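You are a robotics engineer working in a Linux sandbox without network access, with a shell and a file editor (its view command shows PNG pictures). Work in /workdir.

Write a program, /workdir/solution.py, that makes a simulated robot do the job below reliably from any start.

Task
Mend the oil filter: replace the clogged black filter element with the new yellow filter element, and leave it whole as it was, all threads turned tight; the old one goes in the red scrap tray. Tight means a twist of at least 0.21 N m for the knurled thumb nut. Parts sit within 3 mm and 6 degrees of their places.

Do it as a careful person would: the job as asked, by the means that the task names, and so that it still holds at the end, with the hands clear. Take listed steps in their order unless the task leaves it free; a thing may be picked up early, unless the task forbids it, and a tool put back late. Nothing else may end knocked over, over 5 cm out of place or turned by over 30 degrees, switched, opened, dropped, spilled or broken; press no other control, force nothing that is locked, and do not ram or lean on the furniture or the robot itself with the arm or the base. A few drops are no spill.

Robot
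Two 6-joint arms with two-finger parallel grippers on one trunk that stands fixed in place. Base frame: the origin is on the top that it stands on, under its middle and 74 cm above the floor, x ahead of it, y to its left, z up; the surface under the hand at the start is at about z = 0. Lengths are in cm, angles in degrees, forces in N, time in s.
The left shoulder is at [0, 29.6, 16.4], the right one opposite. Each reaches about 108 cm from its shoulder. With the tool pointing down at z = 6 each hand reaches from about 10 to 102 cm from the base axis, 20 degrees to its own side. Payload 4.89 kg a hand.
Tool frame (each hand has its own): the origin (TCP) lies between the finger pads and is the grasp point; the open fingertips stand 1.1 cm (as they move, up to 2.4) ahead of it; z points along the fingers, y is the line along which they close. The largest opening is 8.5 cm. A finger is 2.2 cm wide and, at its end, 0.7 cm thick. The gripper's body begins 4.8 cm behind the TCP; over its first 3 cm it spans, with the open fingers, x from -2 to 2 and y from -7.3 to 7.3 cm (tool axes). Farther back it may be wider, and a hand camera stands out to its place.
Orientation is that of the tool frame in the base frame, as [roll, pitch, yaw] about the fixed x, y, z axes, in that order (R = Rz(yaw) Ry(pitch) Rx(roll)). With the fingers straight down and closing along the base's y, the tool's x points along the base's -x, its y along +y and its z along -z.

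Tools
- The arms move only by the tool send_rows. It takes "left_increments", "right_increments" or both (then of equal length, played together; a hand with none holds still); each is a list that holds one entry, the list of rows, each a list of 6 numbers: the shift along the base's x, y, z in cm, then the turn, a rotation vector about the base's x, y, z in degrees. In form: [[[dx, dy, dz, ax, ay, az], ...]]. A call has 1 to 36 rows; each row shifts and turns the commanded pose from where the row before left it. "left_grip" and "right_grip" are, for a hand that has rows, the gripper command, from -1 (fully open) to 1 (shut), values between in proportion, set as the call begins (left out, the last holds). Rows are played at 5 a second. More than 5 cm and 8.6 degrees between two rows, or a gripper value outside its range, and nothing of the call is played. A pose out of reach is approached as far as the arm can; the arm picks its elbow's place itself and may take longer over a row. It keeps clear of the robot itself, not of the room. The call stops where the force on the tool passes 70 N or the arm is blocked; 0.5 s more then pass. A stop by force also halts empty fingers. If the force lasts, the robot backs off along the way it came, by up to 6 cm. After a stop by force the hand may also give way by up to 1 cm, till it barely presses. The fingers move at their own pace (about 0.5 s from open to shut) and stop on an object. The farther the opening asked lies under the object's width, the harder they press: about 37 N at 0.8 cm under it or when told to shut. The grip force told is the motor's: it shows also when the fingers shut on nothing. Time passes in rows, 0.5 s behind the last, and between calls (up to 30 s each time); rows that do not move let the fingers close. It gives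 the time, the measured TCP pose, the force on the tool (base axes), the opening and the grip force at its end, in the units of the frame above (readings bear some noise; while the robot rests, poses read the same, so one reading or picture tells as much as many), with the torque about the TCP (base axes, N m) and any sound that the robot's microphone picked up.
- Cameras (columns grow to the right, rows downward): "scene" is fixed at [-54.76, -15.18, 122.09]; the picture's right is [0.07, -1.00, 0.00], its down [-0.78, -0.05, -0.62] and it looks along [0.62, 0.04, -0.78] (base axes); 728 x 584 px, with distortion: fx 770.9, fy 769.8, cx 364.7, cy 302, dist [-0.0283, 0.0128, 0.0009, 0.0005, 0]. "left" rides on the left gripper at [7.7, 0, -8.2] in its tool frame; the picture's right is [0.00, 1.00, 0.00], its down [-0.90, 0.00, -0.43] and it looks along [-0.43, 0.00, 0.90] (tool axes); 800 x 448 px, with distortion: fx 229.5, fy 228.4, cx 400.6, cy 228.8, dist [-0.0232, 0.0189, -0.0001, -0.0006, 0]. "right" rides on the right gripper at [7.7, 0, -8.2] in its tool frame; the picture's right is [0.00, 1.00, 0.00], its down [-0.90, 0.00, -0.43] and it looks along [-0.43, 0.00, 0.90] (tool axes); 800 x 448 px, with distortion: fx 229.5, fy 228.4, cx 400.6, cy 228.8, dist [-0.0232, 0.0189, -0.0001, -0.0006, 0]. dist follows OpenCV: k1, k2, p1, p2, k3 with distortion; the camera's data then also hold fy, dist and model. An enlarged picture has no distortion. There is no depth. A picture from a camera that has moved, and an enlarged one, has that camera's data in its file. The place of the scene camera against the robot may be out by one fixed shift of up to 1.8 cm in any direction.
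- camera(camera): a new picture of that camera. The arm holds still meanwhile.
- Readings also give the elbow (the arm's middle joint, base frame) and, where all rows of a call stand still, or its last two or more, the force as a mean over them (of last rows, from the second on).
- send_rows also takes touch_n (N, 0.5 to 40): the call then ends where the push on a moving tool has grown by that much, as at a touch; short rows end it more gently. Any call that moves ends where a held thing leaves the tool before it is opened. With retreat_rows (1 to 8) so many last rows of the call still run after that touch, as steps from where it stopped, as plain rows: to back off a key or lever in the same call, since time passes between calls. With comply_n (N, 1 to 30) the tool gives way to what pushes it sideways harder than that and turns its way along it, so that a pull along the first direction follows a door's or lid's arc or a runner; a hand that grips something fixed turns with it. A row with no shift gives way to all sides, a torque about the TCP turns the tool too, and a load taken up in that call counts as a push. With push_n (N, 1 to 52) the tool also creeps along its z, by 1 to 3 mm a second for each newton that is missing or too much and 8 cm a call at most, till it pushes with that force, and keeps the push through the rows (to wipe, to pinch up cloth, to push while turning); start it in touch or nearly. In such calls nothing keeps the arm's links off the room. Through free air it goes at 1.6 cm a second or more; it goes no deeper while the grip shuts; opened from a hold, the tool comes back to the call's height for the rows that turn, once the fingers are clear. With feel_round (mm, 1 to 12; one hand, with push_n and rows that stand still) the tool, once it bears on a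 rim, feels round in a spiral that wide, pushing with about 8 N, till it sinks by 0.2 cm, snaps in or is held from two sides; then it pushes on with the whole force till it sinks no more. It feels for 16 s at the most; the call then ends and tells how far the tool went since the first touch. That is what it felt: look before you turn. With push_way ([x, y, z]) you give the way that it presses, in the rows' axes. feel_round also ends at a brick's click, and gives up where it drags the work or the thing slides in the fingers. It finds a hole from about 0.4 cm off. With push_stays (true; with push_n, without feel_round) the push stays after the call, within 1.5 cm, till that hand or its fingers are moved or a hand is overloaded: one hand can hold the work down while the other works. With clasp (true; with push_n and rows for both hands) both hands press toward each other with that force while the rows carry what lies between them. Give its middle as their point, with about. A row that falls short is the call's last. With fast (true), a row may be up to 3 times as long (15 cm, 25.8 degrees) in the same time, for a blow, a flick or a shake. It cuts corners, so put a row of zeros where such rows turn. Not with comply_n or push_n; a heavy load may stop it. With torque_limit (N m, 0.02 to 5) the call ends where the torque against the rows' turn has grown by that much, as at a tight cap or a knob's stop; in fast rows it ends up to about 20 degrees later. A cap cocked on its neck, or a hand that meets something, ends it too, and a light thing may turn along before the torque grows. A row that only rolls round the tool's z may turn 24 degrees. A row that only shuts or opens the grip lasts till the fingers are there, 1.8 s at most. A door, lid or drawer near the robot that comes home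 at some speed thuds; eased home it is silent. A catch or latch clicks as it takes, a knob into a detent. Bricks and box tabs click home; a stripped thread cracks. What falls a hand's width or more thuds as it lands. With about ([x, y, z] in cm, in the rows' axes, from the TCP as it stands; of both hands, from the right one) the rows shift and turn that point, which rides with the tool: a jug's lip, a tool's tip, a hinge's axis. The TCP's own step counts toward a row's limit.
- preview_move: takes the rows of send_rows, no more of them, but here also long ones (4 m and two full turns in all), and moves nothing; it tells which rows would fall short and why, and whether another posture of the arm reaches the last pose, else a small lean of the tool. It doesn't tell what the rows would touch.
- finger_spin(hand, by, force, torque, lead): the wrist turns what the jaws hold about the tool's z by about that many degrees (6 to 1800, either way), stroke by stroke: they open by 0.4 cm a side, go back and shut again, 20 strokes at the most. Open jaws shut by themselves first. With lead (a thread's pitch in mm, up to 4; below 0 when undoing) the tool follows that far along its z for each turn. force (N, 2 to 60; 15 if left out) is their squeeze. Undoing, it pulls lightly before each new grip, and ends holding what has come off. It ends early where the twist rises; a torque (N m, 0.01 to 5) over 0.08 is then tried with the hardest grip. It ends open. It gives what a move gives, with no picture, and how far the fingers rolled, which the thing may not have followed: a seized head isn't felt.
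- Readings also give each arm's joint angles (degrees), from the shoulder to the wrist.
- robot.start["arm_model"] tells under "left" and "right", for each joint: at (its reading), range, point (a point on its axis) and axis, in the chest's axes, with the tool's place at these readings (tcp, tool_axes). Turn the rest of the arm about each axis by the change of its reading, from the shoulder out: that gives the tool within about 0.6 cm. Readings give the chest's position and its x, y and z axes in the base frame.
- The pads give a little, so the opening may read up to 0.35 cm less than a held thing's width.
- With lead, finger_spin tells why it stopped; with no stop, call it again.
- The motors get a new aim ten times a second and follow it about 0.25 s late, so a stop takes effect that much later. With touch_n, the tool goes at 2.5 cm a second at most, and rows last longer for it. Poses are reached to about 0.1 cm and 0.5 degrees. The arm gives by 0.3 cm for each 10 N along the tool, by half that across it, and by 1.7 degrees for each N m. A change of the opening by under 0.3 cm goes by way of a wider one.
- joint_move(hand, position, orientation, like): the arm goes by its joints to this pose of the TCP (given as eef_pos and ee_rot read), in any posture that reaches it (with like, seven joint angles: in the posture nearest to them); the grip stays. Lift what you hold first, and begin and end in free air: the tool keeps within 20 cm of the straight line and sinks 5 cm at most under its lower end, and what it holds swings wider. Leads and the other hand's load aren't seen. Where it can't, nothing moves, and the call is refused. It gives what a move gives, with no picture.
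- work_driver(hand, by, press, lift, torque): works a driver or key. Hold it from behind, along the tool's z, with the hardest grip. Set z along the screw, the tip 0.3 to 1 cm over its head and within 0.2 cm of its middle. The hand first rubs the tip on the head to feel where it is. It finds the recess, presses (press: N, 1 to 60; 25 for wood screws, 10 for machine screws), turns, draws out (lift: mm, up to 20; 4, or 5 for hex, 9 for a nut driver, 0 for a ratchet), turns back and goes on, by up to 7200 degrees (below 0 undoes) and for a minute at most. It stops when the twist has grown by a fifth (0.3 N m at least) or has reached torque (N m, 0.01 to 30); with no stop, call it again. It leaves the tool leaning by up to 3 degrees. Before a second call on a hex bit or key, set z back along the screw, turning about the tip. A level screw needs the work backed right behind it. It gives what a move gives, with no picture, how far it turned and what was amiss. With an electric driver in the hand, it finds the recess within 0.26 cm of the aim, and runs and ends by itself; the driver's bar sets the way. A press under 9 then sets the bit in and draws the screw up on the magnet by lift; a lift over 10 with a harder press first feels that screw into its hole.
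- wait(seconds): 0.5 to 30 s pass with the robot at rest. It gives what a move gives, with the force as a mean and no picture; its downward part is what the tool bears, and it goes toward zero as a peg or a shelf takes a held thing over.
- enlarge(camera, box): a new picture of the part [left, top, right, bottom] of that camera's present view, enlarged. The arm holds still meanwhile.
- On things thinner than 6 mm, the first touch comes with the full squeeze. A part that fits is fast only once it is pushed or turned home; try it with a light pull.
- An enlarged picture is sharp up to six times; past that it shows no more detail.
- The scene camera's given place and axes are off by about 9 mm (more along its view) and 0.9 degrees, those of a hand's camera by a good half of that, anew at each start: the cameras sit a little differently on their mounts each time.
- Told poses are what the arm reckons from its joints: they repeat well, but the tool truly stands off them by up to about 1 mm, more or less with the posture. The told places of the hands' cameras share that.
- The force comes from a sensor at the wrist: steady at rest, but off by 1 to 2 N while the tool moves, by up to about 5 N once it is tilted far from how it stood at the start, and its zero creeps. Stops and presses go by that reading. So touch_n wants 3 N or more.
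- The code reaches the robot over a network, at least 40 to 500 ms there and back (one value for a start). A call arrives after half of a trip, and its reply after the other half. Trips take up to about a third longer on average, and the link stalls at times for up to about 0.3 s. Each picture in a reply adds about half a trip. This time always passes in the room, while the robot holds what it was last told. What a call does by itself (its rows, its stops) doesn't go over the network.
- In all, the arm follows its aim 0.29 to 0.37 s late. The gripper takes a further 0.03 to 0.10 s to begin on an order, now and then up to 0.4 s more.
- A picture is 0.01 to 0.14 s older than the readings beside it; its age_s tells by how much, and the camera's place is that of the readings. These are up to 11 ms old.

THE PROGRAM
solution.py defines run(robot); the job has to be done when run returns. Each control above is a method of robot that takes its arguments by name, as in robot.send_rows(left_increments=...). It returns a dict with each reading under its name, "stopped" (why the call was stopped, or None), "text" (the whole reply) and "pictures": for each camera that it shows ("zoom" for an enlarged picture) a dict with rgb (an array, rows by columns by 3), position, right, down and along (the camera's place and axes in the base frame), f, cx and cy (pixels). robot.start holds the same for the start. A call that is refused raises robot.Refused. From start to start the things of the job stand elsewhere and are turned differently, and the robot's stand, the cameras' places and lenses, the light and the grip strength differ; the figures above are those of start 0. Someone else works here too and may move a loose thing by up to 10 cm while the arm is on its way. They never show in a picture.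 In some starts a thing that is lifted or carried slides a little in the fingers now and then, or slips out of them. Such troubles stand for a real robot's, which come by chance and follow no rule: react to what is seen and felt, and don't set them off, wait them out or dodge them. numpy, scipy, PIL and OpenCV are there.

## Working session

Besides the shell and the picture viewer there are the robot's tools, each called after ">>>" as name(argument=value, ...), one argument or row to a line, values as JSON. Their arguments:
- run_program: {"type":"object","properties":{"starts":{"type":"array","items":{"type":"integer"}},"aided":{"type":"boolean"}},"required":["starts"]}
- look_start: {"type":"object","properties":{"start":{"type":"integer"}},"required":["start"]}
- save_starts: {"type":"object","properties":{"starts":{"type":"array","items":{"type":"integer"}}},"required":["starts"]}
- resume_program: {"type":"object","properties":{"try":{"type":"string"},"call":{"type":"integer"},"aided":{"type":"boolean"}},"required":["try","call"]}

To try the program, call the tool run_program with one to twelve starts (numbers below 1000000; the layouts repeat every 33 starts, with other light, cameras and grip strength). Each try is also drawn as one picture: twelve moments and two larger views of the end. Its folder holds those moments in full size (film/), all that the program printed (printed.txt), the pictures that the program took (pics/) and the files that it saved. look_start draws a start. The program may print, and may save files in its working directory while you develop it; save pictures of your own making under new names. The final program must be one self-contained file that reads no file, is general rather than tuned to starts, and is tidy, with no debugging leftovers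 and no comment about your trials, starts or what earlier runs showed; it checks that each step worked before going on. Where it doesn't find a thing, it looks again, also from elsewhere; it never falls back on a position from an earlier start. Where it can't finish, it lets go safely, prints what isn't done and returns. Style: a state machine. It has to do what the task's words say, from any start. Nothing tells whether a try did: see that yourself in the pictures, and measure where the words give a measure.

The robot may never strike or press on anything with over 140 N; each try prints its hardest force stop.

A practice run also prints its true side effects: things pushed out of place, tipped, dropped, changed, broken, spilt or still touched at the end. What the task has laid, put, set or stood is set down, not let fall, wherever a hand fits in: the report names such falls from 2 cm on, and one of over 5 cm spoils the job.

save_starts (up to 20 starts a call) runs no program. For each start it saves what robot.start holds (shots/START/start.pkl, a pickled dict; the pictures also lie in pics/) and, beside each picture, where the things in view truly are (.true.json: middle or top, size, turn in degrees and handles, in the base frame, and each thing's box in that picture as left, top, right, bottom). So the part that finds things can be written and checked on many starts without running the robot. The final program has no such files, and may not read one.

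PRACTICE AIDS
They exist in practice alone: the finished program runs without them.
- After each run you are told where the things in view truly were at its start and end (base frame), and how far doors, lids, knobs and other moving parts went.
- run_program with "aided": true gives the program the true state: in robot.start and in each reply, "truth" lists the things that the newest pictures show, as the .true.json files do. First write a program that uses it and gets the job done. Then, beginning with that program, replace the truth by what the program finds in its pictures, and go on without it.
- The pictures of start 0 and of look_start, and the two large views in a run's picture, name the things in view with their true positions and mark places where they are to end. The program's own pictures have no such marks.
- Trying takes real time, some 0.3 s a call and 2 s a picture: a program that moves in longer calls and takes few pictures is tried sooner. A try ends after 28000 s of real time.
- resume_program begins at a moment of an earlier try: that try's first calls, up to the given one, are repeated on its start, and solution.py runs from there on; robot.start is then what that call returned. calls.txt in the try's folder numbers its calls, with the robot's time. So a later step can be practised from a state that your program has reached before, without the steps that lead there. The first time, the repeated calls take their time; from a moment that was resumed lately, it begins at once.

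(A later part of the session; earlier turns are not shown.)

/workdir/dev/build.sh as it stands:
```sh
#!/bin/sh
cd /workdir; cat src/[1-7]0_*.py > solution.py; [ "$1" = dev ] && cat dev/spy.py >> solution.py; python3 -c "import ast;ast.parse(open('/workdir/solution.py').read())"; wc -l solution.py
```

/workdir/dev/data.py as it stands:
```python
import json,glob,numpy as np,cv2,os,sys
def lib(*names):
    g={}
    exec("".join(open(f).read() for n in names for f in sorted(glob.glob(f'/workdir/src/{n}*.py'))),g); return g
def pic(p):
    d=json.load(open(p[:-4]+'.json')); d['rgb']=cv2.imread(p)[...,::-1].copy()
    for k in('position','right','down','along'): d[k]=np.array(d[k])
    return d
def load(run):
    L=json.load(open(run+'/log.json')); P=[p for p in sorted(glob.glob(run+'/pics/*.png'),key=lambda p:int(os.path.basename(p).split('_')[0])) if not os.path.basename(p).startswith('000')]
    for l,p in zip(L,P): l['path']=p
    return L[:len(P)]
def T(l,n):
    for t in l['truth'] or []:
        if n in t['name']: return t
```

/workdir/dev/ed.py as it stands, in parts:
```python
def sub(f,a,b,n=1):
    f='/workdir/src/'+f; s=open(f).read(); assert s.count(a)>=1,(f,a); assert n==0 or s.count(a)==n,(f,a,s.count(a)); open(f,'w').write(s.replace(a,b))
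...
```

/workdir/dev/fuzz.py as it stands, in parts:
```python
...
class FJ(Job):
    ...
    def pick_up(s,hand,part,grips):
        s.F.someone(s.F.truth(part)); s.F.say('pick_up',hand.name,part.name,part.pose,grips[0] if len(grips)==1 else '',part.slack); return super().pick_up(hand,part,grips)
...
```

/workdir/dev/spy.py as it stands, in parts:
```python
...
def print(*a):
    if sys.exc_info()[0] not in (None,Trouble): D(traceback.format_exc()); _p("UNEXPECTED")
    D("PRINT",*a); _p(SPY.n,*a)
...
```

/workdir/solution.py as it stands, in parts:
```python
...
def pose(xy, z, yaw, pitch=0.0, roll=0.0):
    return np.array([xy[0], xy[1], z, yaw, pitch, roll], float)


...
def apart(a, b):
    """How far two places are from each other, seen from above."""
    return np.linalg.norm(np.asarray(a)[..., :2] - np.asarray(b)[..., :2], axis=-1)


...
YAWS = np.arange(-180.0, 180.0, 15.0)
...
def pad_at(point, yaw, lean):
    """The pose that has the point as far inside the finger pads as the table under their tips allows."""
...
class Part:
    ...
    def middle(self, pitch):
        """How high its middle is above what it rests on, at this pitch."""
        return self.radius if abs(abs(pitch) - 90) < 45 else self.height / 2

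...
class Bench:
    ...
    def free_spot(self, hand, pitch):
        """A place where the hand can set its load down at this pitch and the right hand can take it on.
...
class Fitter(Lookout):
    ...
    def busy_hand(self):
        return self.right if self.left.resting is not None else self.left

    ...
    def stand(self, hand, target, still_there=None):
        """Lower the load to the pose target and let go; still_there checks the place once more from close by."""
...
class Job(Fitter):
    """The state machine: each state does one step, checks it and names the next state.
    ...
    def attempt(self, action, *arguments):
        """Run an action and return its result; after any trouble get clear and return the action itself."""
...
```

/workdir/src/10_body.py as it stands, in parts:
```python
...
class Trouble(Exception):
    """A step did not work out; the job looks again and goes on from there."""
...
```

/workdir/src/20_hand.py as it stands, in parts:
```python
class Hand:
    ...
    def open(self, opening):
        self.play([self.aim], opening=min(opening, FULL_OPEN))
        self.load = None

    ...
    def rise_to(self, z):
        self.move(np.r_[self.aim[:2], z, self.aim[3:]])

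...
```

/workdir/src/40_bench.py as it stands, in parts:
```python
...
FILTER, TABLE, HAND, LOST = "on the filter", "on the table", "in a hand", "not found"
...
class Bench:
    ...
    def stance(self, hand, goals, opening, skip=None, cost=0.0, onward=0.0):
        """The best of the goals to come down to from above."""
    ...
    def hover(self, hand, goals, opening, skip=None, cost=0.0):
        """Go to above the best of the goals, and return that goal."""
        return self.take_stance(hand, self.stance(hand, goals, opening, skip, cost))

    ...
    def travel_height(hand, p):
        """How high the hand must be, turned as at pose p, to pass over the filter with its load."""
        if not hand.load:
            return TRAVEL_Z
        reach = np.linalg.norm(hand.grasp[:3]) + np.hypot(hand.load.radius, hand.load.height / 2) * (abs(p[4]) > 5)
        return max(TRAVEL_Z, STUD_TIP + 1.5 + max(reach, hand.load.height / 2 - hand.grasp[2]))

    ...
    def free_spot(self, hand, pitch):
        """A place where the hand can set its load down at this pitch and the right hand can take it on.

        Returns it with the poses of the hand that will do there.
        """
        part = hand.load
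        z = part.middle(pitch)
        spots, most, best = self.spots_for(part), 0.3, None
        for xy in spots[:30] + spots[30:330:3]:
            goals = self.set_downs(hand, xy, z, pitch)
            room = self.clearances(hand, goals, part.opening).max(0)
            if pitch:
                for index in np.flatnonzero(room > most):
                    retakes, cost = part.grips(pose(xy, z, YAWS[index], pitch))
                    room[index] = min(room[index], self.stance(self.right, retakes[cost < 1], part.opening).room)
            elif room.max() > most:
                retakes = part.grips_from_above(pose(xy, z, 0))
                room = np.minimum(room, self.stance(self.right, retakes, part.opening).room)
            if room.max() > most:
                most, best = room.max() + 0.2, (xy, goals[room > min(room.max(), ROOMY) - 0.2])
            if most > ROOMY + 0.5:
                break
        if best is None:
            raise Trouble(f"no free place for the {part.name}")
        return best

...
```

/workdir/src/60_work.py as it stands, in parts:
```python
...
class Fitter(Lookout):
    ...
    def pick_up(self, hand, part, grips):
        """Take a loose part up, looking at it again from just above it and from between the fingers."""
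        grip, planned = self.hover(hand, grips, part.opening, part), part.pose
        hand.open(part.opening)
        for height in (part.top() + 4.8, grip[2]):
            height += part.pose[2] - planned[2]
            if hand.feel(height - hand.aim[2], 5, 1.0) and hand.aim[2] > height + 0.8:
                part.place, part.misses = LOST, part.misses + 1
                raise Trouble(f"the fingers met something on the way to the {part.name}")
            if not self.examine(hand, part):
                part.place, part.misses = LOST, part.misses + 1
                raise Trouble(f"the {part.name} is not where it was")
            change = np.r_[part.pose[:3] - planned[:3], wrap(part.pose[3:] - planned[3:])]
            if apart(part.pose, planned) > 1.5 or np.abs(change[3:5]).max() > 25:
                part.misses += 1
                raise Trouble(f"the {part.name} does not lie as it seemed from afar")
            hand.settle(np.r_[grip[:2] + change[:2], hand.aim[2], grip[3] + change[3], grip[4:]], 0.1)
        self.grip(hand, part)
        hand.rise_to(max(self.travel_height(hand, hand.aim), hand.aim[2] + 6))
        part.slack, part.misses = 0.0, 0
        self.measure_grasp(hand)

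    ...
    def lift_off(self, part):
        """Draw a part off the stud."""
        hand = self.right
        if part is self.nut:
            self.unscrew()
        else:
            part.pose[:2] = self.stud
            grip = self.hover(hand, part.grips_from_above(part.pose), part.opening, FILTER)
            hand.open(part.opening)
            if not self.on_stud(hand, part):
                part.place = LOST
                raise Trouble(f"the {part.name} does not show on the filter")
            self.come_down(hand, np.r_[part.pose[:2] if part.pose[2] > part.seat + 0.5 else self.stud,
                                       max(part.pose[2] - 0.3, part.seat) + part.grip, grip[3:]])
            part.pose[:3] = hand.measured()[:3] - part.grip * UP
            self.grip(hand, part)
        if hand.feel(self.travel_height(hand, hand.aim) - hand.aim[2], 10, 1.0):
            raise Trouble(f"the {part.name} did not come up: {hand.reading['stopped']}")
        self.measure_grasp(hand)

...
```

```bash
cd /workdir && cat src/30_see.py; cat dev/spy.py
```

```text
class View:
    """A picture with its camera.

    mount corrects the camera's told shift and turn, and white is its colour cast.
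    """

    def __init__(self, picture, mount, white):
        self.picture, self.white = picture, white
        self.size = np.array(picture["rgb"].shape[1::-1])
        told = np.array([picture["right"], picture["down"], picture["along"]], float)
        self.axes = Rotation.from_rotvec(mount[3:], degrees=True).as_matrix() @ told
        self.position = picture["position"] + mount[:3] @ told
        self.focal = np.array([picture["f"], picture.get("fy", picture["f"])])
        self.centre = np.array([picture["cx"], picture["cy"]])
        self.dist = np.array(picture.get("dist", np.zeros(5)), float)
        self.hidden = np.zeros(self.size[::-1], np.uint8)
        self.found = {}

    def hide(self, points):
        """Note that these points, and all between them, block the view."""
        if len(points):
            cv2.fillConvexPoly(self.hidden, cv2.convexHull(np.round(self.project(points)).astype(np.int32)), 1)

    def project(self, points):
        """The pixels at which these points show."""
        local = (np.asarray(points, float) - self.position) @ self.axes.T
        flat = np.clip(local[..., :2] / np.maximum(local[..., 2:], 0.1), -4, 4)
        x, y = flat[..., 0], flat[..., 1]
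        k1, k2, p1, p2, k3 = self.dist
        r2 = x * x + y * y
        radial = 1 + r2 * (k1 + r2 * (k2 + r2 * k3))
        bent = np.stack([x * radial + 2 * p1 * x * y + p2 * (r2 + 2 * x * x),
                         y * radial + 2 * p2 * x * y + p1 * (r2 + 2 * y * y)], -1)
        return bent * self.focal + self.centre

    def rays(self, pixels):
        flat = (np.asarray(pixels, float).reshape(-1, 1, 2) - self.centre) / self.focal
        flat = cv2.undistortPoints(flat, np.eye(3), self.dist).reshape(-1, 2)
        return unit(np.c_[flat, np.ones(len(flat))] @ self.axes)

    def on_level(self, pixels, z):
        """The points at height z that show at these pixels."""
        rays = self.rays(pixels)
        return self.position + rays * ((z - self.position[2]) / np.minimum(rays[:, 2], -0.05))[:, None]

    def pixel_size(self, point):
        """How many cm a pixel spans at this point."""
        return max((point[:3] - self.position) @ self.axes[2], 1.0) / self.focal[0]

    def shades(self):
        """The picture, smoothed and without its colour cast."""
        if "shades" not in self.found:
            blur = np.clip(self.focal[0] / 500, 0.5, 1.5)
            smooth = cv2.GaussianBlur(self.picture["rgb"].astype(np.float32), (0, 0), blur)
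            self.found["shades"] = smooth / self.white.astype(np.float32)
        return self.found["shades"]

    def blobs(self, colour):
        """The contours of all patches of this colour."""
        if colour not in self.found:
            top = self.shades().max(2) + 6
            red, green, blue = np.moveaxis(self.shades(), 2, 0) / top
            mask = {"yellow": (green - blue > 0.2) & (red - green < 0.36) & (red - green > -0.1),
                    "blue": (blue - red > 0.3) & (blue - green > 0.19),
                    "red": (red - green > 0.24) & (green - blue < 0.16),
                    "black": (top < 0.5 * np.percentile(top, 85)) & (np.abs(red - blue - 0.12) < 0.16)}[colour]
            contours = cv2.findContours(mask.astype(np.uint8), cv2.RETR_EXTERNAL, cv2.CHAIN_APPROX_NONE)[0]
            self.found[colour] = [c[:, 0] for c in contours if len(c) >= 12]
        return self.found[colour]

    def is_bare(self, xy, radius):
        """Whether the table shows neither colours nor edges round this place."""
        disc = np.zeros_like(self.hidden)
        rim = self.project(turned((radius, 0)) + (*xy[:2], 0))
        cv2.fillConvexPoly(disc, np.round(rim).astype(np.int32), 1)
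        shown = disc > cv2.dilate(self.hidden, np.ones((7, 7), np.uint8))
        shades = cv2.GaussianBlur(self.shades(), (0, 0), 1)
        top = shades.max(2) + 6
        marked = (np.ptp(shades, axis=2) > 0.22 * top) | (np.hypot(*np.gradient(top)) > 0.07 * top)
        return marked[shown].sum() <= 0.015 * shown.sum()


def colour_cast(picture):
    """The colour that the grey table has in the picture's upper middle."""
    height, width = picture["rgb"].shape[:2]
    pixels = picture["rgb"][:height // 2, width // 4:-width // 4].reshape(-1, 3) + 1.0
    pixels = pixels[pixels.max(1) < 250]
    pixels = pixels[pixels.sum(1) >= np.median(pixels.sum(1))]
    return np.median(pixels / pixels.mean(1, keepdims=True), 0)


def turned(*profile):
    """Points on the rings (radius, height) of a round piece."""
    angles = np.linspace(0, 2 * np.pi, 48, endpoint=False)
    return np.vstack([np.c_[r * np.cos(angles), r * np.sin(angles), np.full(48, z)] for r, z in profile])


def outward(sides):
    """The outward normals of an outline's sides."""
    return sides[:, ::-1] * (1, -1) / (np.linalg.norm(sides, axis=1, keepdims=True) + 1e-9)


def outside(outline, pixels):
    """How far the pixels lie outside a convex outline."""
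    normals = outward(np.roll(outline, -1, 0) - outline)
    return (pixels @ normals.T - (outline * normals).sum(1)).max(1)


def freedom(p, spread):
    """Steps by which pose p may well be off; spread gives them along its own axes, 0 for none."""
    steps = np.diag(np.array(spread, float))[np.array(spread) > 0]
    steps[:, :3] = Rotation.from_euler("z", p[3], degrees=True).apply(steps[:, :3])
    return steps


def soften(errors, scale):
    """Errors weighed so that those far beyond scale hardly count."""
    return np.sign(errors) * np.sqrt(np.log1p((errors / scale) ** 2))


class Shape:
    """How a thing looks: its colour, and convex pieces given as points about its middle, the largest first."""

    def __init__(self, colour, *pieces):
        self.colour, self.pieces = colour, pieces

    def points(self, p):
        turn = turn_of(p)
        return [p[:3] + piece @ turn.T for piece in self.pieces]

    def outlines(self, view, p):
        pieces = [view.project(piece) for piece in self.points(p)]
        return [piece[cv2.convexHull(piece.astype(np.float32), returnPoints=False)[:, 0]] for piece in pieces]

    def distance(self, view, p, pixels):
        """How far (cm) the pixels lie outside the nearest outline that the thing has at pose p."""
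        distances = np.array([outside(outline, pixels) for outline in self.outlines(view, p)])
        return distances[np.abs(distances).argmin(0), np.arange(len(pixels))] * view.pixel_size(p)

    def adjust(self, view, p, free, rim, scale):
        """The pose near p, reached by steps of free, whose outline runs along the rim's pixels."""
        if len(rim) < 10:
            return p
        scale = max(scale, 0.6 * view.pixel_size(p))

        def errors(steps):
            return np.r_[soften(self.distance(view, p + (steps - 9) @ free, rim), scale), steps - 9]

        steps = least_squares(errors, np.full(len(free), 9.0), diff_step=2e-4, xtol=1e-4, ftol=1e-4, max_nfev=15).x
        return p + (steps - 9) @ free

    def rough_fit(self, view, p, spread, reach=1.5):
        """The pose near p whose outline runs round the thing's colour."""
        pixels = np.vstack([np.zeros((0, 2))] + view.blobs(self.colour))
        pixels = pixels[((pixels > 1) & (pixels < view.size - 2)).all(1)]
        for within in (reach, reach / 2, reach / 4):
            rim = pixels[np.abs(self.distance(view, p, pixels)) < max(within, 2 * view.pixel_size(p))]
            p = self.adjust(view, p, freedom(p, spread), rim[::1 + len(rim) // 150], within / 3)
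        return p

    def crossings(self, view, p, within):
        """Short lines of pixels across the outline at pose p, and how sharply the picture changes on them."""
        reach = np.ceil(max(within / view.pixel_size(p), 3.0))
        outlines, lines = self.outlines(view, p), []
        order = np.argsort([np.linalg.norm(piece.mean(0) - view.position) for piece in self.points(p)])
        for rank, piece in enumerate(order):
            closed = np.vstack([outlines[piece], outlines[piece][:1]])
            length = np.r_[0, np.cumsum(np.linalg.norm(np.diff(closed, axis=0), axis=1))]
            marks = np.arange(0, length[-1], max(0.16 / view.pixel_size(p), 1.0))
            rim = np.stack([np.interp(marks, length, closed[:, axis]) for axis in (0, 1)], 1)
            normals = outward(np.roll(rim, -1, 0) - np.roll(rim, 1, 0))
            shown = np.ones(len(rim), bool)
            for nearer in order[:rank]:
                shown &= outside(outlines[nearer], rim) * view.pixel_size(p) > -0.06
            lines.append(rim[shown, None] + np.arange(-reach, reach + 1)[:, None] * normals[shown, None])
        lines = np.vstack(lines)
        shades = cv2.remap(view.shades(), lines.astype(np.float32), None, cv2.INTER_LINEAR,
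                           borderMode=cv2.BORDER_REPLICATE)
        change = np.linalg.norm(np.gradient(shades, axis=1), axis=2) / (1.3 + 0.015 * shades.max(2))
        return lines, np.where(change == ndimage.maximum_filter1d(change, 3, 1), change, 0)

    def sharp_rim(self, view, p, within):
        """The edge pixels close to the outline at pose p, and the share of the outline that has one."""
        lines, change = self.crossings(view, p, within)
        best = (change * np.hanning(change.shape[1])).argmax(1)
        rows = np.arange(len(lines))
        sharp = (change[rows, best] > 1) & (best > 0)
        return lines[rows, best][sharp], sharp.mean()

    def fine_fit(self, view, p, spread):
        """The pose near p whose outline runs along the most edges of the picture."""
        free = freedom(p, spread)
        draws = np.random.default_rng(0).normal(size=(4000, len(free)))
        for width, blur in ((1.0, 0.07), (0.5, 0.05), (0.2, 0.03)):
            lines, change = self.crossings(view, p, 1.2 * width)
            pixel, middle = view.pixel_size(p), change.shape[1] // 2
            merit = ndimage.maximum_filter1d(change ** 2 / (4 + change ** 2), int(2 * blur / pixel) | 1, 1)
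            merit = ndimage.gaussian_filter1d(merit, blur / pixel, 1)
            merit[:, [0, -1]] = 0
            rim = lines[:, middle]
            shifts = np.array([self.distance(view, p, rim) - self.distance(view, p + 0.01 * step, rim)
                               for step in free]) / (0.01 * pixel)
            columns = np.clip(np.round(width * draws @ shifts).astype(int) + middle, 0, 2 * middle)
            scores = merit[np.arange(len(rim)), columns].mean(1) - 0.004 * ((width * draws) ** 2).sum(1)
            p = p + width * draws[scores.argmax()] @ free
        for _ in range(2):
            p = self.adjust(view, p, free / 3, self.sharp_rim(view, p, 0.12)[0], 0.04)
        return p

    def search(self, view, p):
        """The upright pose that fits best, among all within a few cm of p."""
        loose = np.array([1, 1, 1, 0, 0, 0])
        starts = [p + (x, y, 0, 0, 0, 0) for x in (0, -1.5, 1.5) for y in (0, -1.5, 1.5)]
        fits = [self.fine_fit(view, self.rough_fit(view, start, loose), 0.3 * loose) for start in starts]
        best = max(fits, key=lambda fit: self.support(view, fit) + self.likeness(view, fit) / 4)
        sight = np.r_[unit(best[:3] - view.position), 0, 0, 0]
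        fits = [best] + [self.fine_fit(view, best + depth * sight, 0.3 * loose) for depth in (-2, -1, 1, 2)]
        return max(fits, key=lambda fit: self.support(view, fit))

    def support(self, view, p):
        """The share of the outline at pose p along which the picture shows an edge."""
        return self.sharp_rim(view, p, 0.08)[1]

    def end_evidence(self, view, p):
        """How much more of the second piece's outline at pose p runs along an edge of the picture than not."""
        rims = [Shape(self.colour, *self.pieces[:count]).sharp_rim(view, p, 0.08) for count in (1, 2)]
        return np.diff([len(rim) * (2 - 1 / max(share, 0.01)) for rim, share in rims])[0]

    def likeness(self, view, p):
        """1 where the colour fills the outline at pose p and nothing round it, 0 where it doesn't show."""
        inside, colour = np.zeros((2,) + view.hidden.shape, np.uint8)
        area = 1.0
        for outline in self.outlines(view, p):
            cv2.fillConvexPoly(inside, np.round(outline * 16).astype(np.int32), 1, shift=4)
            area = max(area, cv2.contourArea(outline.astype(np.float32)))
        cv2.drawContours(colour, view.blobs(self.colour), -1, 1, cv2.FILLED)
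        band = min(2 * int(np.sqrt(area) / 8) + 3, 61)
        around = cv2.dilate(inside, np.ones((band, band), np.uint8)) - inside > view.hidden
        inside = inside > view.hidden
        return colour[inside].sum() / max(inside.sum(), area / 2) - colour[around].sum() / max(around.sum(), 1)

    def sightings(self, views, rests, turn=0):
        """Poses at which the thing seems to show in the views, the likeliest first, each with its score.

        rests are the ways in which it may lie, as (height of its middle, yaw, pitch); turn is the yaw's spread.
        """
        found = []
        for view in views:
            for blob in view.blobs(self.colour):
                for z, yaw, pitch in rests:
                    p = pose(view.on_level((blob.min(0) + blob.max(0)) / 2, z)[0], z, yaw, pitch)
                    area = max(cv2.contourArea(o.astype(np.float32)) for o in self.outlines(view, p))
                    if np.hypot(*p[:2]) > 75 or not 0.3 < cv2.contourArea(blob) / area < 1.8:
                        continue
                    p = self.rough_fit(view, p, (2, 2, 0, turn, 0, 0))
                    scores = sorted(self.likeness(other, p) for other in views)
                    found.append((np.mean(scores[len(views) // 2:]), p))
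        return sorted(found, key=lambda sighting: -sighting[0])


# The outlines of the things, about their middles.
DOME = [(1.92 + np.cos(angle), 1.96 + np.sin(angle)) for angle in np.radians([0, 15, 30, 45, 60, 90])]
NUT_SHAPE = Shape("yellow", turned((1.56, -0.33), (1.56, 0.85)), turned((1.12, -0.85), (1.12, -0.33)),
                  turned((1.56, 0.85)))
HOUSING_SHAPE = Shape("blue", turned((2.92, -3.78), *DOME), turned((1.25, 2.85), (1.25, 3.9)),
                      turned((1.25, 3.86)))
ELEMENT_PIECES = turned((2.14, -2.9), (2.15, 2.9)), turned((2.19, 2.74), (2.19, 2.9))
TRAY_SHAPE = Shape("red", np.array([[x, y, z] for x in (-6.5, 6.5) for y in (-7.5, 7.5) for z in (-1.4, 1.4)]))


def calibrate(shape, views, p, sway):
    """The camera's mount, and the place of a thing that stood still near pose p in all these views.

    sway tells how far the thing may be from p sideways.
    """
    fits = [shape.search(view, p) for view in views]
    rims = [shape.sharp_rim(view, fit, 0.12)[0] for view, fit in zip(views, fits)]
    spread = np.array([0.5, 0.5, 0.5, 0.6, 0.6, 0.6, sway, sway])

    def outcome(change):
        mount, shift = np.split(change * spread, [6])
        return mount, p + np.r_[shift, 0, 0, 0, 0], [View(view.picture, mount, view.white) for view in views]

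    def off_fits(change):
        _, place, corrected = outcome(change - 9)
        misses = [(new.project(shape.points(place)[0][::12]) - old.project(shape.points(fit)[0][::12])).ravel()
                  * old.pixel_size(fit) for old, new, fit in zip(views, corrected, fits)]
        return np.r_[10 * np.concatenate(misses), change - 9]

    def off_rims(change, scale):
        _, place, corrected = outcome(change - 9)
        return np.concatenate([0.25 * soften(shape.distance(view, place, rim), scale)
                               for view, rim in zip(corrected, rims)] + [change - 9])

    change = least_squares(off_fits, np.full(8, 9.0), loss="soft_l1", diff_step=1e-4).x
    for scale in (0.15, 0.04):
        change = least_squares(off_rims, change, args=(scale,), diff_step=1e-4, ftol=1e-5, max_nfev=20).x
    mount, place, corrected = outcome(change - 9)
    return mount, place, np.median([shape.support(view, place) for view in corrected])


def marks_in_space(first, second):
    """Where the marks lie that show in two views taken side by side."""
    greys = [cv2.cvtColor(view.picture["rgb"], cv2.COLOR_RGB2GRAY) for view in (first, second)]
    corners = cv2.goodFeaturesToTrack(cv2.GaussianBlur(greys[0], (0, 0), 1), 900, 0.004, 5)
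    if corners is None:
        return np.zeros((0, 3))
    there = cv2.calcOpticalFlowPyrLK(*greys, corners, None, winSize=(13, 13), maxLevel=4)[0]
    back = cv2.calcOpticalFlowPyrLK(*greys[::-1], there, None, winSize=(13, 13), maxLevel=4)[0]
    rays, others = first.rays(corners), second.rays(there)
    normals = np.cross(rays, others)
    depths = (np.cross(second.position - first.position, others) * normals).sum(1) / ((normals ** 2).sum(1) + 1e-9)
    points = first.position + depths[:, None] * rays
    miss = np.linalg.norm(second.project(points) - there[:, 0], axis=1)
    return points[(np.linalg.norm(back - corners, axis=2)[:, 0] < 0.5) & (miss < 1.5) & (depths > 10) & (depths < 80)]


def sheet_through(marks):
    """Balls that fill the upright sheet in which most of the marks lie, down to the table."""
    if len(marks) < 60:
        return np.zeros((0, 4))
    a, b, c = marks[np.random.default_rng(0).integers(len(marks), size=(3, 400))]
    normals = unit(np.cross(b - a, c - a) + 1e-6 * UP)
    inside = (np.abs(normals @ marks.T - (normals * a).sum(1)[:, None]) < 0.7) & (np.abs(normals[:, 2:]) < 0.85)
    marks = marks[inside[inside.sum(1).argmax()]]
    if len(marks) < 50:
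        return np.zeros((0, 4))
    middle = marks.mean(0)
    normal = np.linalg.svd(marks - middle, full_matrices=False)[2][2]
    normal *= -np.sign(normal[:2] @ middle[:2])
    across = unit(np.cross(UP, normal))
    upward = np.cross(normal, across)
    offsets = np.sort((marks - middle) @ across)
    offsets = max(np.split(offsets, np.flatnonzero(np.diff(offsets) > 6) + 1), key=len)
    left, right = np.percentile(offsets, [1, 99]) + (-1, 1)
    bottom, top = -middle[2] / upward[2], np.percentile((marks - middle) @ upward, 99.5) + 2.5
    centres = [middle + u * across + v * upward - 0.8 * normal
               for u in np.linspace(left, right, int((right - left) / 2.8) + 2)
               for v in np.linspace(bottom, top, int((top - bottom) / 2.8) + 2)]
    return np.c_[centres, np.full(len(centres), 2.2)]


def wall_behind(views, xy, way):
    """The wall that lies about this way from a place, as one huge ball: it begins where the light table ends."""
    angles = np.arctan2(way[1], way[0]) + np.radians(np.arange(-45, 46, 1.5))
    distances, radius = np.arange(30.0, 70.0), 1e4
    normals = np.c_[np.cos(angles), np.sin(angles), 0 * angles][:, None, None]
    lines = (*xy, 0) + distances[:, None, None] * normals + np.arange(-60, 61, 2)[:, None] * np.cross(UP, normals)
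    darkening = 0
    for view in views:
        pixels = view.project(lines).reshape(-1, lines.shape[2], 2).astype(np.float32)
        light = np.where(view.hidden, np.nan, view.shades().sum(2) + 1)
        light = cv2.remap(light, pixels, None, cv2.INTER_LINEAR, borderValue=np.nan).reshape(lines.shape[:3])
        darkening += np.nansum(np.clip(1 - light[:, 2:] / light[:, :-2], 0, 0.2), 2)
    angle, distance = np.unravel_index(darkening.argmax(), darkening.shape)
    return np.r_[(*xy, 0) + (distances[distance] + radius) * normals[angle, 0, 0], radius][None]


# ---- development wrapper (not part of the final program) ----
import json, functools, time, traceback, sys
np.set_printoptions(precision=2,suppress=True,linewidth=200)
LOG=[]; DET=open('detail.txt','w'); _p=print; STACK=[]
class Spy:
    def __init__(s,robot): s.r=robot; s.start=robot.start; s.Refused=robot.Refused; s.truth=robot.start.get("truth"); s.last=robot.start; s.n=0
    def __getattr__(s,n):
        f=getattr(s.r,n)
        def g(**k):
            r=f(**k); s.n+=1
            if "truth" in r: s.truth=r["truth"]
            if "time_s" in r: s.last=r
            if r.get("pictures"):
                LOG.append(dict(tag="/".join(STACK[-3:]),cam=k["camera"],kind=n,truth=s.truth,read={a:b for a,b in s.last.items() if a.endswith(("pos","rot","width"))},mount=getattr(JOB,k["camera"]).mount.tolist(),white=getattr(JOB,k["camera"]).white.tolist()))
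            if "time_s" in r:
                h='left' if 'left_increments' in k else 'right'
                extra=[l for l in r["text"].split("\n") if not l.startswith(("left_","right_","chest","time_s","left joints","right joints","head pan"))]
                if STACK and STACK[-1].startswith('tighten'): D('tw',r['right_ft_torque'][2],r['right_grip_width'])
                if extra: D("   !"," | ".join(e.replace("the force on the tool changed by as much as was asked","touch").split("; the commanded")[0] for e in extra)[:150],r[h+'_eef_pos'],r[h+'_ft_force'],r[h+'_grip_width'])
            return r
        return g
def D(*a): _p(f"{SPY.n:3} {SPY.last['time_s']:6.1f}"," "*len(STACK),*a,file=DET); DET.flush()
def print(*a):
    if sys.exc_info()[0] not in (None,Trouble): D(traceback.format_exc()); _p("UNEXPECTED")
    D("PRINT",*a); _p(SPY.n,*a)
def truth_of(part):
    for t in SPY.truth or []:
        if {'thumb nut':'nut','housing':'hous','old element':'black','new element':'yellow'}[part.name] in t['name']: return np.array(t['centre']),t['tilt']
def show(a): return a.name if hasattr(a,'name') else a.__name__ if hasattr(a,'__name__') else np.round(a,2) if isinstance(a,(np.ndarray,float)) and np.size(a)<8 else '.' if isinstance(a,(np.ndarray,list,View)) else tuple(show(b) for b in a) if isinstance(a,tuple) else a
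def traced(cls,name,after=None,quiet=False):
    f=getattr(cls,name)
    @functools.wraps(f)
    def g(self,*a,**k):
        if not quiet: D(name,*[show(x) for x in a])
        STACK.append(name+" "+" ".join(x.name for x in a if isinstance(x,Part))); t=time.process_time()
        try: r=f(self,*a,**k)
        finally: STACK.pop()
        if quiet or after: D(name if quiet else " ->",*([show(x) for x in a if hasattr(x,'name')] if quiet else []),show(r),*(after(self,r,*a) if after else ()),f"[{time.process_time()-t:.1f}s]" if time.process_time()-t>1.5 else "")
        return r
    setattr(cls,name,g)
LASTQ={}
for nm in('support','likeness'):
    def mk(nm):
        f=getattr(Shape,nm)
        def g(self,v,p):
            r=f(self,v,p); LASTQ.setdefault(nm,[]).append(round(float(r),2)); return r
        setattr(Shape,nm,g)
    mk(nm)
def q():
    r=f"sup {max(LASTQ.get('support',[0]))} lik {max(LASTQ.get('likeness',[0]))}"; LASTQ.clear(); return r
def err(part,p):
    t=truth_of(part); return ("ERR",p[:3]-t[0],t[1]) if t and p is not None else ()
for n in "look_round learn_left_camera get_element_ready learn_right_camera remove_nut remove_housing scrap_old_element fit_new_element fit_housing fit_nut check_work recover pick_up lift_off set_aside put_in_tray slide_on unscrew screw_down tighten find set_nut_on_stud".split(): traced(Job,n)
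traced(Job,'examine',lambda s,r,h,p,*a:(p.pose,q(),*err(p,p.pose)),True)
traced(Job,'measure_grasp',lambda s,r,h:(h.grasp,h.load_pose()[:3],q(),*err(h.load,h.load_pose())),True)
traced(Job,'hover',lambda s,r,h,*a:("clr",round(float(h.links.clearance(r,h.opening,s.obstacles(a[2] if len(a)>2 else None))[0]),1),s.other(h).resting),True)
traced(Job,'survey',lambda s,r:(s.stud,s.new.pose,s.tray,len(s.leaflet),q()))
traced(Job,'find_tray',lambda s,r,h:(s.tray,q()),True)
traced(Job,'learn_camera',lambda s,r,h,*a:(h.mount,h.white,q()),True)
traced(Job,'gauge_stud',lambda s,r:(s.stud,),True)
traced(Job,'pull_at_nut',lambda s,r:(s.right.read('ft_force'),s.right.measured()[:3],round(s.nut.pose[2],2)),True); traced(Job,'drag_clear'); traced(Job,'turn_nut',lambda s,r,b:(s.right.read('ft_force'),s.right.read('ft_torque')[2]),True)
traced(Job,'free_spot',None,True); traced(Job,'bring_in_reach'); traced(Job,'arc',None,True); traced(Job,'lower',lambda s,r,h,*a:(h.read('ft_force'),q()),True)
traced(View,'is_bare',None,True)
import os
DROPS=json.load(open('/workdir/dev/drop.json')) if os.path.exists('/workdir/dev/drop.json') else []
_follow=Hand.follow
def follow(self,poses,**k):
    poses=list(poses)
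    if self.load and not k and poses[-1][2]>17 and len(poses)>3 and self.aim[2]>17:
        for d in DROPS:
            if d[0]==self.load.name and d[1] in "/".join(STACK):
                DROPS.remove(d); n=np.random.default_rng(SPY.n).integers(1,len(poses)-1) if len(d)<3 else d[2]%len(poses)
                _follow(self,poses[:n]); op=self.opening; D("TEST DROP",d,self.aim)
                self.play(poses[n:n+3],opening=op+1.2); self.play([self.aim],opening=0); self.opening=op
                raise Trouble("test drop")
    return _follow(self,poses,**k)
Hand.follow=follow
_play=Hand.play
def play(self,poses,*a,**k):
    poses=list(poses); r=_play(self,poses,*a,**k)
    if r==FELL_SHORT: D("FELL SHORT",len(poses),poses[-1],self.aim,self.read("ft_force"),self.reading.get(self.name+"_joint angles"))
    return r
Hand.play=play
def run(robot):
    global SPY,JOB
    SPY=Spy(robot); JOB=Job(SPY)
    if DROPS and isinstance(DROPS[0][0],list):
        k=int(robot.start["pictures"]["scene"]["rgb"].sum())%len(DROPS); DROPS[:]=DROPS[k]; _p("drops",DROPS)
    try: JOB.run()
    except Exception: D(traceback.format_exc()); raise
    finally: json.dump(LOG,open("log.json","w"))
```

```bash
cd /workdir && dev/build.sh && nproc && (timeout 560 python3 dev/fuzz.py 0 0 0.08 23 35 45 59 69 70 82 v 2>&1 | tail -20)
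```

```text
1791 solution.py
2
L23 23 True 1 261 {}  9
L2 35 True 1 264 {}  13
L26 59 False 3 178 {} ['177 Trouble: no clear way for the left arm.'] 35
L3 69 True 1 264 {}  11
L4 70 True 3 339 {}  30
L16 82 True 1 283 {}  13
L12 45 False 4 224 {} ['219 Trouble: no free place for the thumb nut.'] 172
ok 5 of 7 slips 14 {}
```

```bash
cd /workdir && cat /tmp/fuzz/59.txt | cut -c1-250; echo; cat /tmp/fuzz/45.txt | cut -c1-250; python3 -c "
import pickle,numpy as np
np.set_printoptions(precision=1,suppress=True)
SC=pickle.load(open('dev/scenes.pkl','rb'))
for l in (26,12): s=SC[l]; print(l,s['stud'],s['tray'],s['new'],s['leaflet'][:,:3].min(0),s['leaflet'][:,:3].max(0))
"
```

```text
47 MOVED new element [ 24.3 -30.1   2.9   0.    0.    0. ]
47 pick_up left new element [ 24.1 -33.9   2.9   0.    0.    0. ] [ 24.1 -33.9   4.8 -45.    0.    0. ] 0.0
54 Trouble: the new element is not where it was.
58 pick_up left new element [ 24.3 -30.1   2.9   0.    0.    0. ] [ 24.3 -30.1   4.8  60.    0.    0. ] 0.0
67 SLIP new element [ 36.5 -32.4   2.2 101.9  90.    0. ] | get_element_ready/put_by/bring_in_reach/set_aside/hover/take_stance/travel
67 Trouble: the left arm stopped: the held thing left the tool.
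74 pick_up right new element [ 36.5 -32.4   2.2 101.9  90.    0. ] [ 36.4 -32.1   2.9 101.9 -18.    0. ] 0.0
88 SLIP new element [  1.9 -11.2   2.9   0.    0.    0. ] | get_element_ready/put_by/bring_in_reach/set_aside/stand/feel
88 Trouble: the new element did not come down on its place.
147 SLIP thumb nut [ -7.4  -3.4   1.6 -32.7  90.    0. ] | remove_nut/put_by/set_aside/hover/take_stance/travel
147 Trouble: the right arm stopped: the held thing left the tool.
151 drag_clear thumb nut [ -7.4  -3.4   1.6 -32.7  90.    0. ]
160 pick_up left thumb nut [-11.7  -5.9   1.6 -32.7  90.    0. ] [-12.3  -5.5   2.7 -32.7 -45.    0. ] 0.8
165 Trouble: no clear way for the left arm.
166 pick_up left thumb nut [-11.7  -5.9   1.6 -32.7  90.    0. ] [-12.3  -5.5   2.7 -32.7 -45.    0. ] 0.8
166 Trouble: no clear way for the left arm.
167 pick_up left thumb nut [-11.7  -5.9   1.6 -32.7  90.    0. ] [-12.3  -5.5   2.7 -32.7 -45.    0. ] 0.8
167 Trouble: no clear way for the left arm.
168 pick_up left thumb nut [-11.7  -5.9   1.6 -32.7  90.    0. ] [-12.3  -5.5   2.7 -32.7 -45.    0. ] 0.8
168 Trouble: no clear way for the left arm.
169 pick_up left thumb nut [-11.7  -5.9   1.6 -32.7  90.    0. ] [-12.3  -5.5   2.7 -32.7 -45.    0. ] 0.8
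169 Trouble: no clear way for the left arm.
170 pick_up left thumb nut [-11.7  -5.9   1.6 -32.7  90.    0. ] [-12.3  -5.5   2.7 -32.7 -45.    0. ] 0.8
170 Trouble: no clear way for the left arm.
171 pick_up left thumb nut [-11.7  -5.9   1.6 -32.7  90.    0. ] [-12.3  -5.5   2.7 -32.7 -45.    0. ] 0.8
171 Trouble: no clear way for the left arm.
172 pick_up left thumb nut [-11.7  -5.9   1.6 -32.7  90.    0. ] [-12.3  -5.5   2.7 -32.7 -45.    0. ] 0.8
172 Trouble: no clear way for the left arm.
173 pick_up left thumb nut [-11.7  -5.9   1.6 -32.7  90.    0. ] [-12.3  -5.5   2.7 -32.7 -45.    0. ] 0.8
173 Trouble: no clear way for the left arm.
174 pick_up left thumb nut [-11.7  -5.9   1.6 -32.7  90.    0. ] [-12.3  -5.5   2.7 -32.7 -45.    0. ] 0.8
174 Trouble: no clear way for the left arm.
175 pick_up left thumb nut [-11.7  -5.9   1.6 -32.7  90.    0. ] [-12.3  -5.5   2.7 -32.7 -45.    0. ] 0.8
175 Trouble: no clear way for the left arm.
176 pick_up left thumb nut [-11.7  -5.9   1.6 -32.7  90.    0. ] [-12.3  -5.5   2.7 -32.7 -45.    0. ] 0.8
176 Trouble: no clear way for the left arm.
177 pick_up left thumb nut [-11.7  -5.9   1.6 -32.7  90.    0. ] [-12.3  -5.5   2.7 -32.7 -45.    0. ] 0.8
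177 Trouble: no clear way for the left arm.
178 Not done: stopped at the step 'remove nut'.
178 The thumb nut is on the table.
178 The housing is on the filter.
178 The old element is on the filter.
178 The new element is on the table.

48 pick_up left new element [  2.4 -29.    2.9   0.    0.    0. ] [  2.4 -29.    4.8 -75.  -12.    0. ] 0.0
60 SLIP new element [  2.3 -29.2   2.9   0.    0.    0. ] | get_element_ready/put_by/bring_in_reach/pick_up/rise_to/move
60 Trouble: the left arm stopped: the held thing left the tool.
65 MOVED new element [  5.4 -26.8   2.9   0.    0.    0. ]
65 pick_up left new element [  2.3 -29.2   2.9   0.    0.    0. ] [  2.3 -29.2   4.8 -75.  -12.    0. ] 0.0
68 Trouble: the new element is not where it was.
72 pick_up left new element [  5.4 -26.8   2.9   0.    0.    0. ] [  5.4 -26.8   4.8 -90.    0.    0. ] 0.0
83 SLIP new element [ 12.  -23.7   2.9   0.    0.    0. ] | get_element_ready/put_by/bring_in_reach/set_aside/hover/take_stance/travel
83 Trouble: the left arm stopped: the held thing left the tool.
87 pick_up left new element [ 12.  -23.7   2.9   0.    0.    0. ] [  12.   -23.7    4.8 -120.     0.     0. ] 0.0
157 SLIP thumb nut [ 20.3   3.6   0.8   0.  180.    0. ] | remove_nut/put_by/set_aside/stand/feel
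157 Trouble: the thumb nut did not come down on its place.
162 pick_up right thumb nut [ 20.3   3.6   0.8   0.  180.    0. ] [ 19.8   4.    2.8 -45.  -35.    0. ] 0.0
177 pick_up left thumb nut [26.  28.   1.6 30.  90.   0. ] [  26.7   28.4    2.9 -150.   -32.     0. ] 0.0
189 SLIP thumb nut [ 27.4  30.4   0.8   0.  180.    0. ] | remove_nut/put_by/bring_in_reach/set_aside/hover/take_stance/travel
189 Trouble: the left arm stopped: the held thing left the tool.
193 pick_up right thumb nut [ 27.4  30.4   0.8   0.  180.    0. ] [ 26.6  30.    2.7 210.   45.    0. ] 0.0
205 Trouble: no free place for the thumb nut.
206 Trouble: no free place for the thumb nut.
207 Trouble: no free place for the thumb nut.
208 Trouble: no free place for the thumb nut.
209 Trouble: no free place for the thumb nut.
210 Trouble: no free place for the thumb nut.
211 Trouble: no free place for the thumb nut.
212 Trouble: no free place for the thumb nut.
213 Trouble: no free place for the thumb nut.
214 Trouble: no free place for the thumb nut.
215 Trouble: no free place for the thumb nut.
216 Trouble: no free place for the thumb nut.
217 Trouble: no free place for the thumb nut.
218 Trouble: no free place for the thumb nut.
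219 Trouble: no free place for the thumb nut.
224 Not done: stopped at the step 'remove nut'.
224 The thumb nut is on the table.
224 The housing is on the filter.
224 The old element is on the filter.
224 The new element is on the table.
26 [ 16. -10.] [  11.5   18.4    1.4 -121.     0.     0. ] [ 24.1 -33.9   2.9   0.    0.    0. ] [ 25.5 -26.7  -0.4] [50.2 18.4 27.9]
12 [  6. -10.] [  13.    15.8    1.4 -127.     0.     0. ] [  2.4 -29.    2.9   0.    0.    0. ] [ 20.5 -43.5  -0.4] [49.6  1.9 27.6]
```

```bash
cd /workdir && cat dev/ed.py && python3 - <<'E'
import sys; sys.path.insert(0,'dev')
from ed import *
sub('60_work.py','''        grip, planned = self.hover(hand, grips, part.opening, part), part.pose
        hand.open(part.opening)
''','''        part.misses += 1
        grip, planned = self.hover(hand, grips, part.opening, part), part.pose
        hand.open(part.opening)
''')
sub('60_work.py','''                part.place, part.misses = LOST, part.misses + 1
                raise Trouble(f"the fingers met something on the way to''','''                part.place = LOST
                raise Trouble(f"the fingers met something on the way to''')
sub('60_work.py','''                part.place, part.misses = LOST, part.misses + 1
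                raise Trouble(f"the {part.name} is not where''','''                part.place = LOST
                raise Trouble(f"the {part.name} is not where''')
sub('60_work.py','''                part.misses += 1
                raise Trouble(f"the {part.name} does not lie as''','''                raise Trouble(f"the {part.name} does not lie as''')
sub('60_work.py','''            part.place, part.misses = LOST, part.misses + 1
            raise Trouble(f"the fingers did not close on the {part.name}")''','''            part.place = LOST
            raise Trouble(f"the fingers did not close on the {part.name}")''')
sub('40_bench.py','''                    room[index] = min(room[index], self.stance(self.right, retakes[cost < 1], part.opening).room)
''','''                    stances = [self.stance(arm, retakes[cost < 1], part.opening) for arm in (self.right, self.left)]
                    room[index] = min(room[index], max(stance.room for stance in stances))
''')
sub('40_bench.py','''"""A place where the hand can set its load down at this pitch and the right hand can take it on.
''','''"""A place where the hand can set its load down at this pitch, and from where it can be taken on.
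''')
E
grep -n "misses" src/*.py; dev/build.sh; (timeout 500 python3 dev/fuzz.py 0 0 0.08 45 59 v 2>&1 | tail -20)
```

```text
def sub(f,a,b,n=1):
    f='/workdir/src/'+f; s=open(f).read(); assert s.count(a)>=1,(f,a); assert n==0 or s.count(a)==n,(f,a,s.count(a)); open(f,'w').write(s.replace(a,b))
def span(f,a,b,new):
    f='/workdir/src/'+f; s=open(f).read(); i=s.index(a); j=s.index(b,i) if b else len(s); open(f,'w').write(s[:i]+new+s[j:])
src/30_see.py:288:        misses = [(new.project(shape.points(place)[0][::12]) - old.project(shape.points(fit)[0][::12])).ravel()
src/30_see.py:290:        return np.r_[10 * np.concatenate(misses), change - 9]
src/40_bench.py:50:    and misses counts the vain attempts to take it up or to place it.
src/40_bench.py:59:        self.slack, self.misses = 0.0, 0
src/60_work.py:24:            if holder.load and (holder is self.left or holder.load is not part or part.misses
src/60_work.py:48:            if (part.upright() and part.misses < 2 and not self.in_tray(part)
src/60_work.py:52:            if stance.room < NO_ROOM or part.misses > 2:
src/60_work.py:67:        cost = cost + self.dice.random(len(cost)) * 2 * (part.misses > 0)
src/60_work.py:92:        part.slack, part.misses = 1.0, 0
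src/60_work.py:106:        part.misses += 1
src/60_work.py:123:        part.slack, part.misses = 0.0, 0
src/60_work.py:174:        part.place, part.pose, part.misses = place, hand.load_pose(), 0
src/60_work.py:189:        if blocked or self.lower(hand, target[2]) > (1.1 if seen and part.misses < 2 else 3.0):
src/60_work.py:190:            part.misses += 1
src/60_work.py:248:        part.misses += 1
src/60_work.py:357:            nut.misses += 1
src/60_work.py:384:                    nut.misses += 1
1792 solution.py
L26 59 True 4 334 {}  40
L12 45 True 4 336 {}  53
ok 2 of 2 slips 8 {}
```

```bash
cd /workdir && python3 - <<'E'
import sys; sys.path.insert(0,'dev')
from ed import *
sub('60_work.py','''        self.grip(hand, part)
        hand.rise_to(max(self.travel_height(hand, hand.aim), hand.aim[2] + 6))
        part.slack, part.misses = 0.0, 0
''','''        self.grip(hand, part)
        part.slack, part.misses = 0.0, 0
        hand.rise_to(max(self.travel_height(hand, hand.aim), hand.aim[2] + 6))
''')
E
dev/build.sh; (timeout 560 python3 dev/fuzz.py 0 33 0 2>&1 | tail -30)
```

```text
1792 solution.py
ok 33 of 33 slips 0 {}
```

```bash
cd /workdir && (nohup python3 dev/fuzz.py 100 250 0.08 > /tmp/fuzz_100.txt 2>&1 &) ; cat > dev/drag_test.py <<'E'

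def drag_test(self):
    global DRAG_LEANS
    all_leans=DRAG_LEANS
    k=int(SPY.start["pictures"]["scene"]["rgb"].sum())
    def trial(part,lean):
        global DRAG_LEANS
        DRAG_LEANS=(lean,); before=part.pose.copy()
        r=self.attempt(self.drag_clear,part)
        if part.place==LOST: self.attempt(self.find,self.busy_hand(),part)
        _p(SPY.n,'DRAG',part.name,lean,before,'->',part.pose,round(float(apart(before,part.pose)),1),'trouble' if r else '')
    def lay(part):
        hand=self.right
        grips=np.array([pose(part.pose,part.pose[2]+part.grip,yaw,-35) for yaw in YAWS]) if part is not self.nut else np.array([pad_at(part.pose[:3],yaw,-40) for yaw in YAWS])
        self.pick_up(hand,part,grips)
        xy,goals=self.free_spot(hand,90); goal=self.hover(hand,goals,part.opening)
        self.stand(hand,pose(xy,part.middle(90),goal[3],90)); _p('laid',part.pose)
    for lean in all_leans: trial(self.nut,lean)
    self.attempt(self.put_by,self.nut)
    self.attempt(lay,self.nut)
    for lean in all_leans: trial(self.nut,lean)
    for lean in all_leans[::2]: trial(self.new,lean)
    return None
Job.remove_housing=drag_test
E
dev/build.sh dev && cat dev/drag_test.py >> solution.py
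```

```text
1885 solution.py
```

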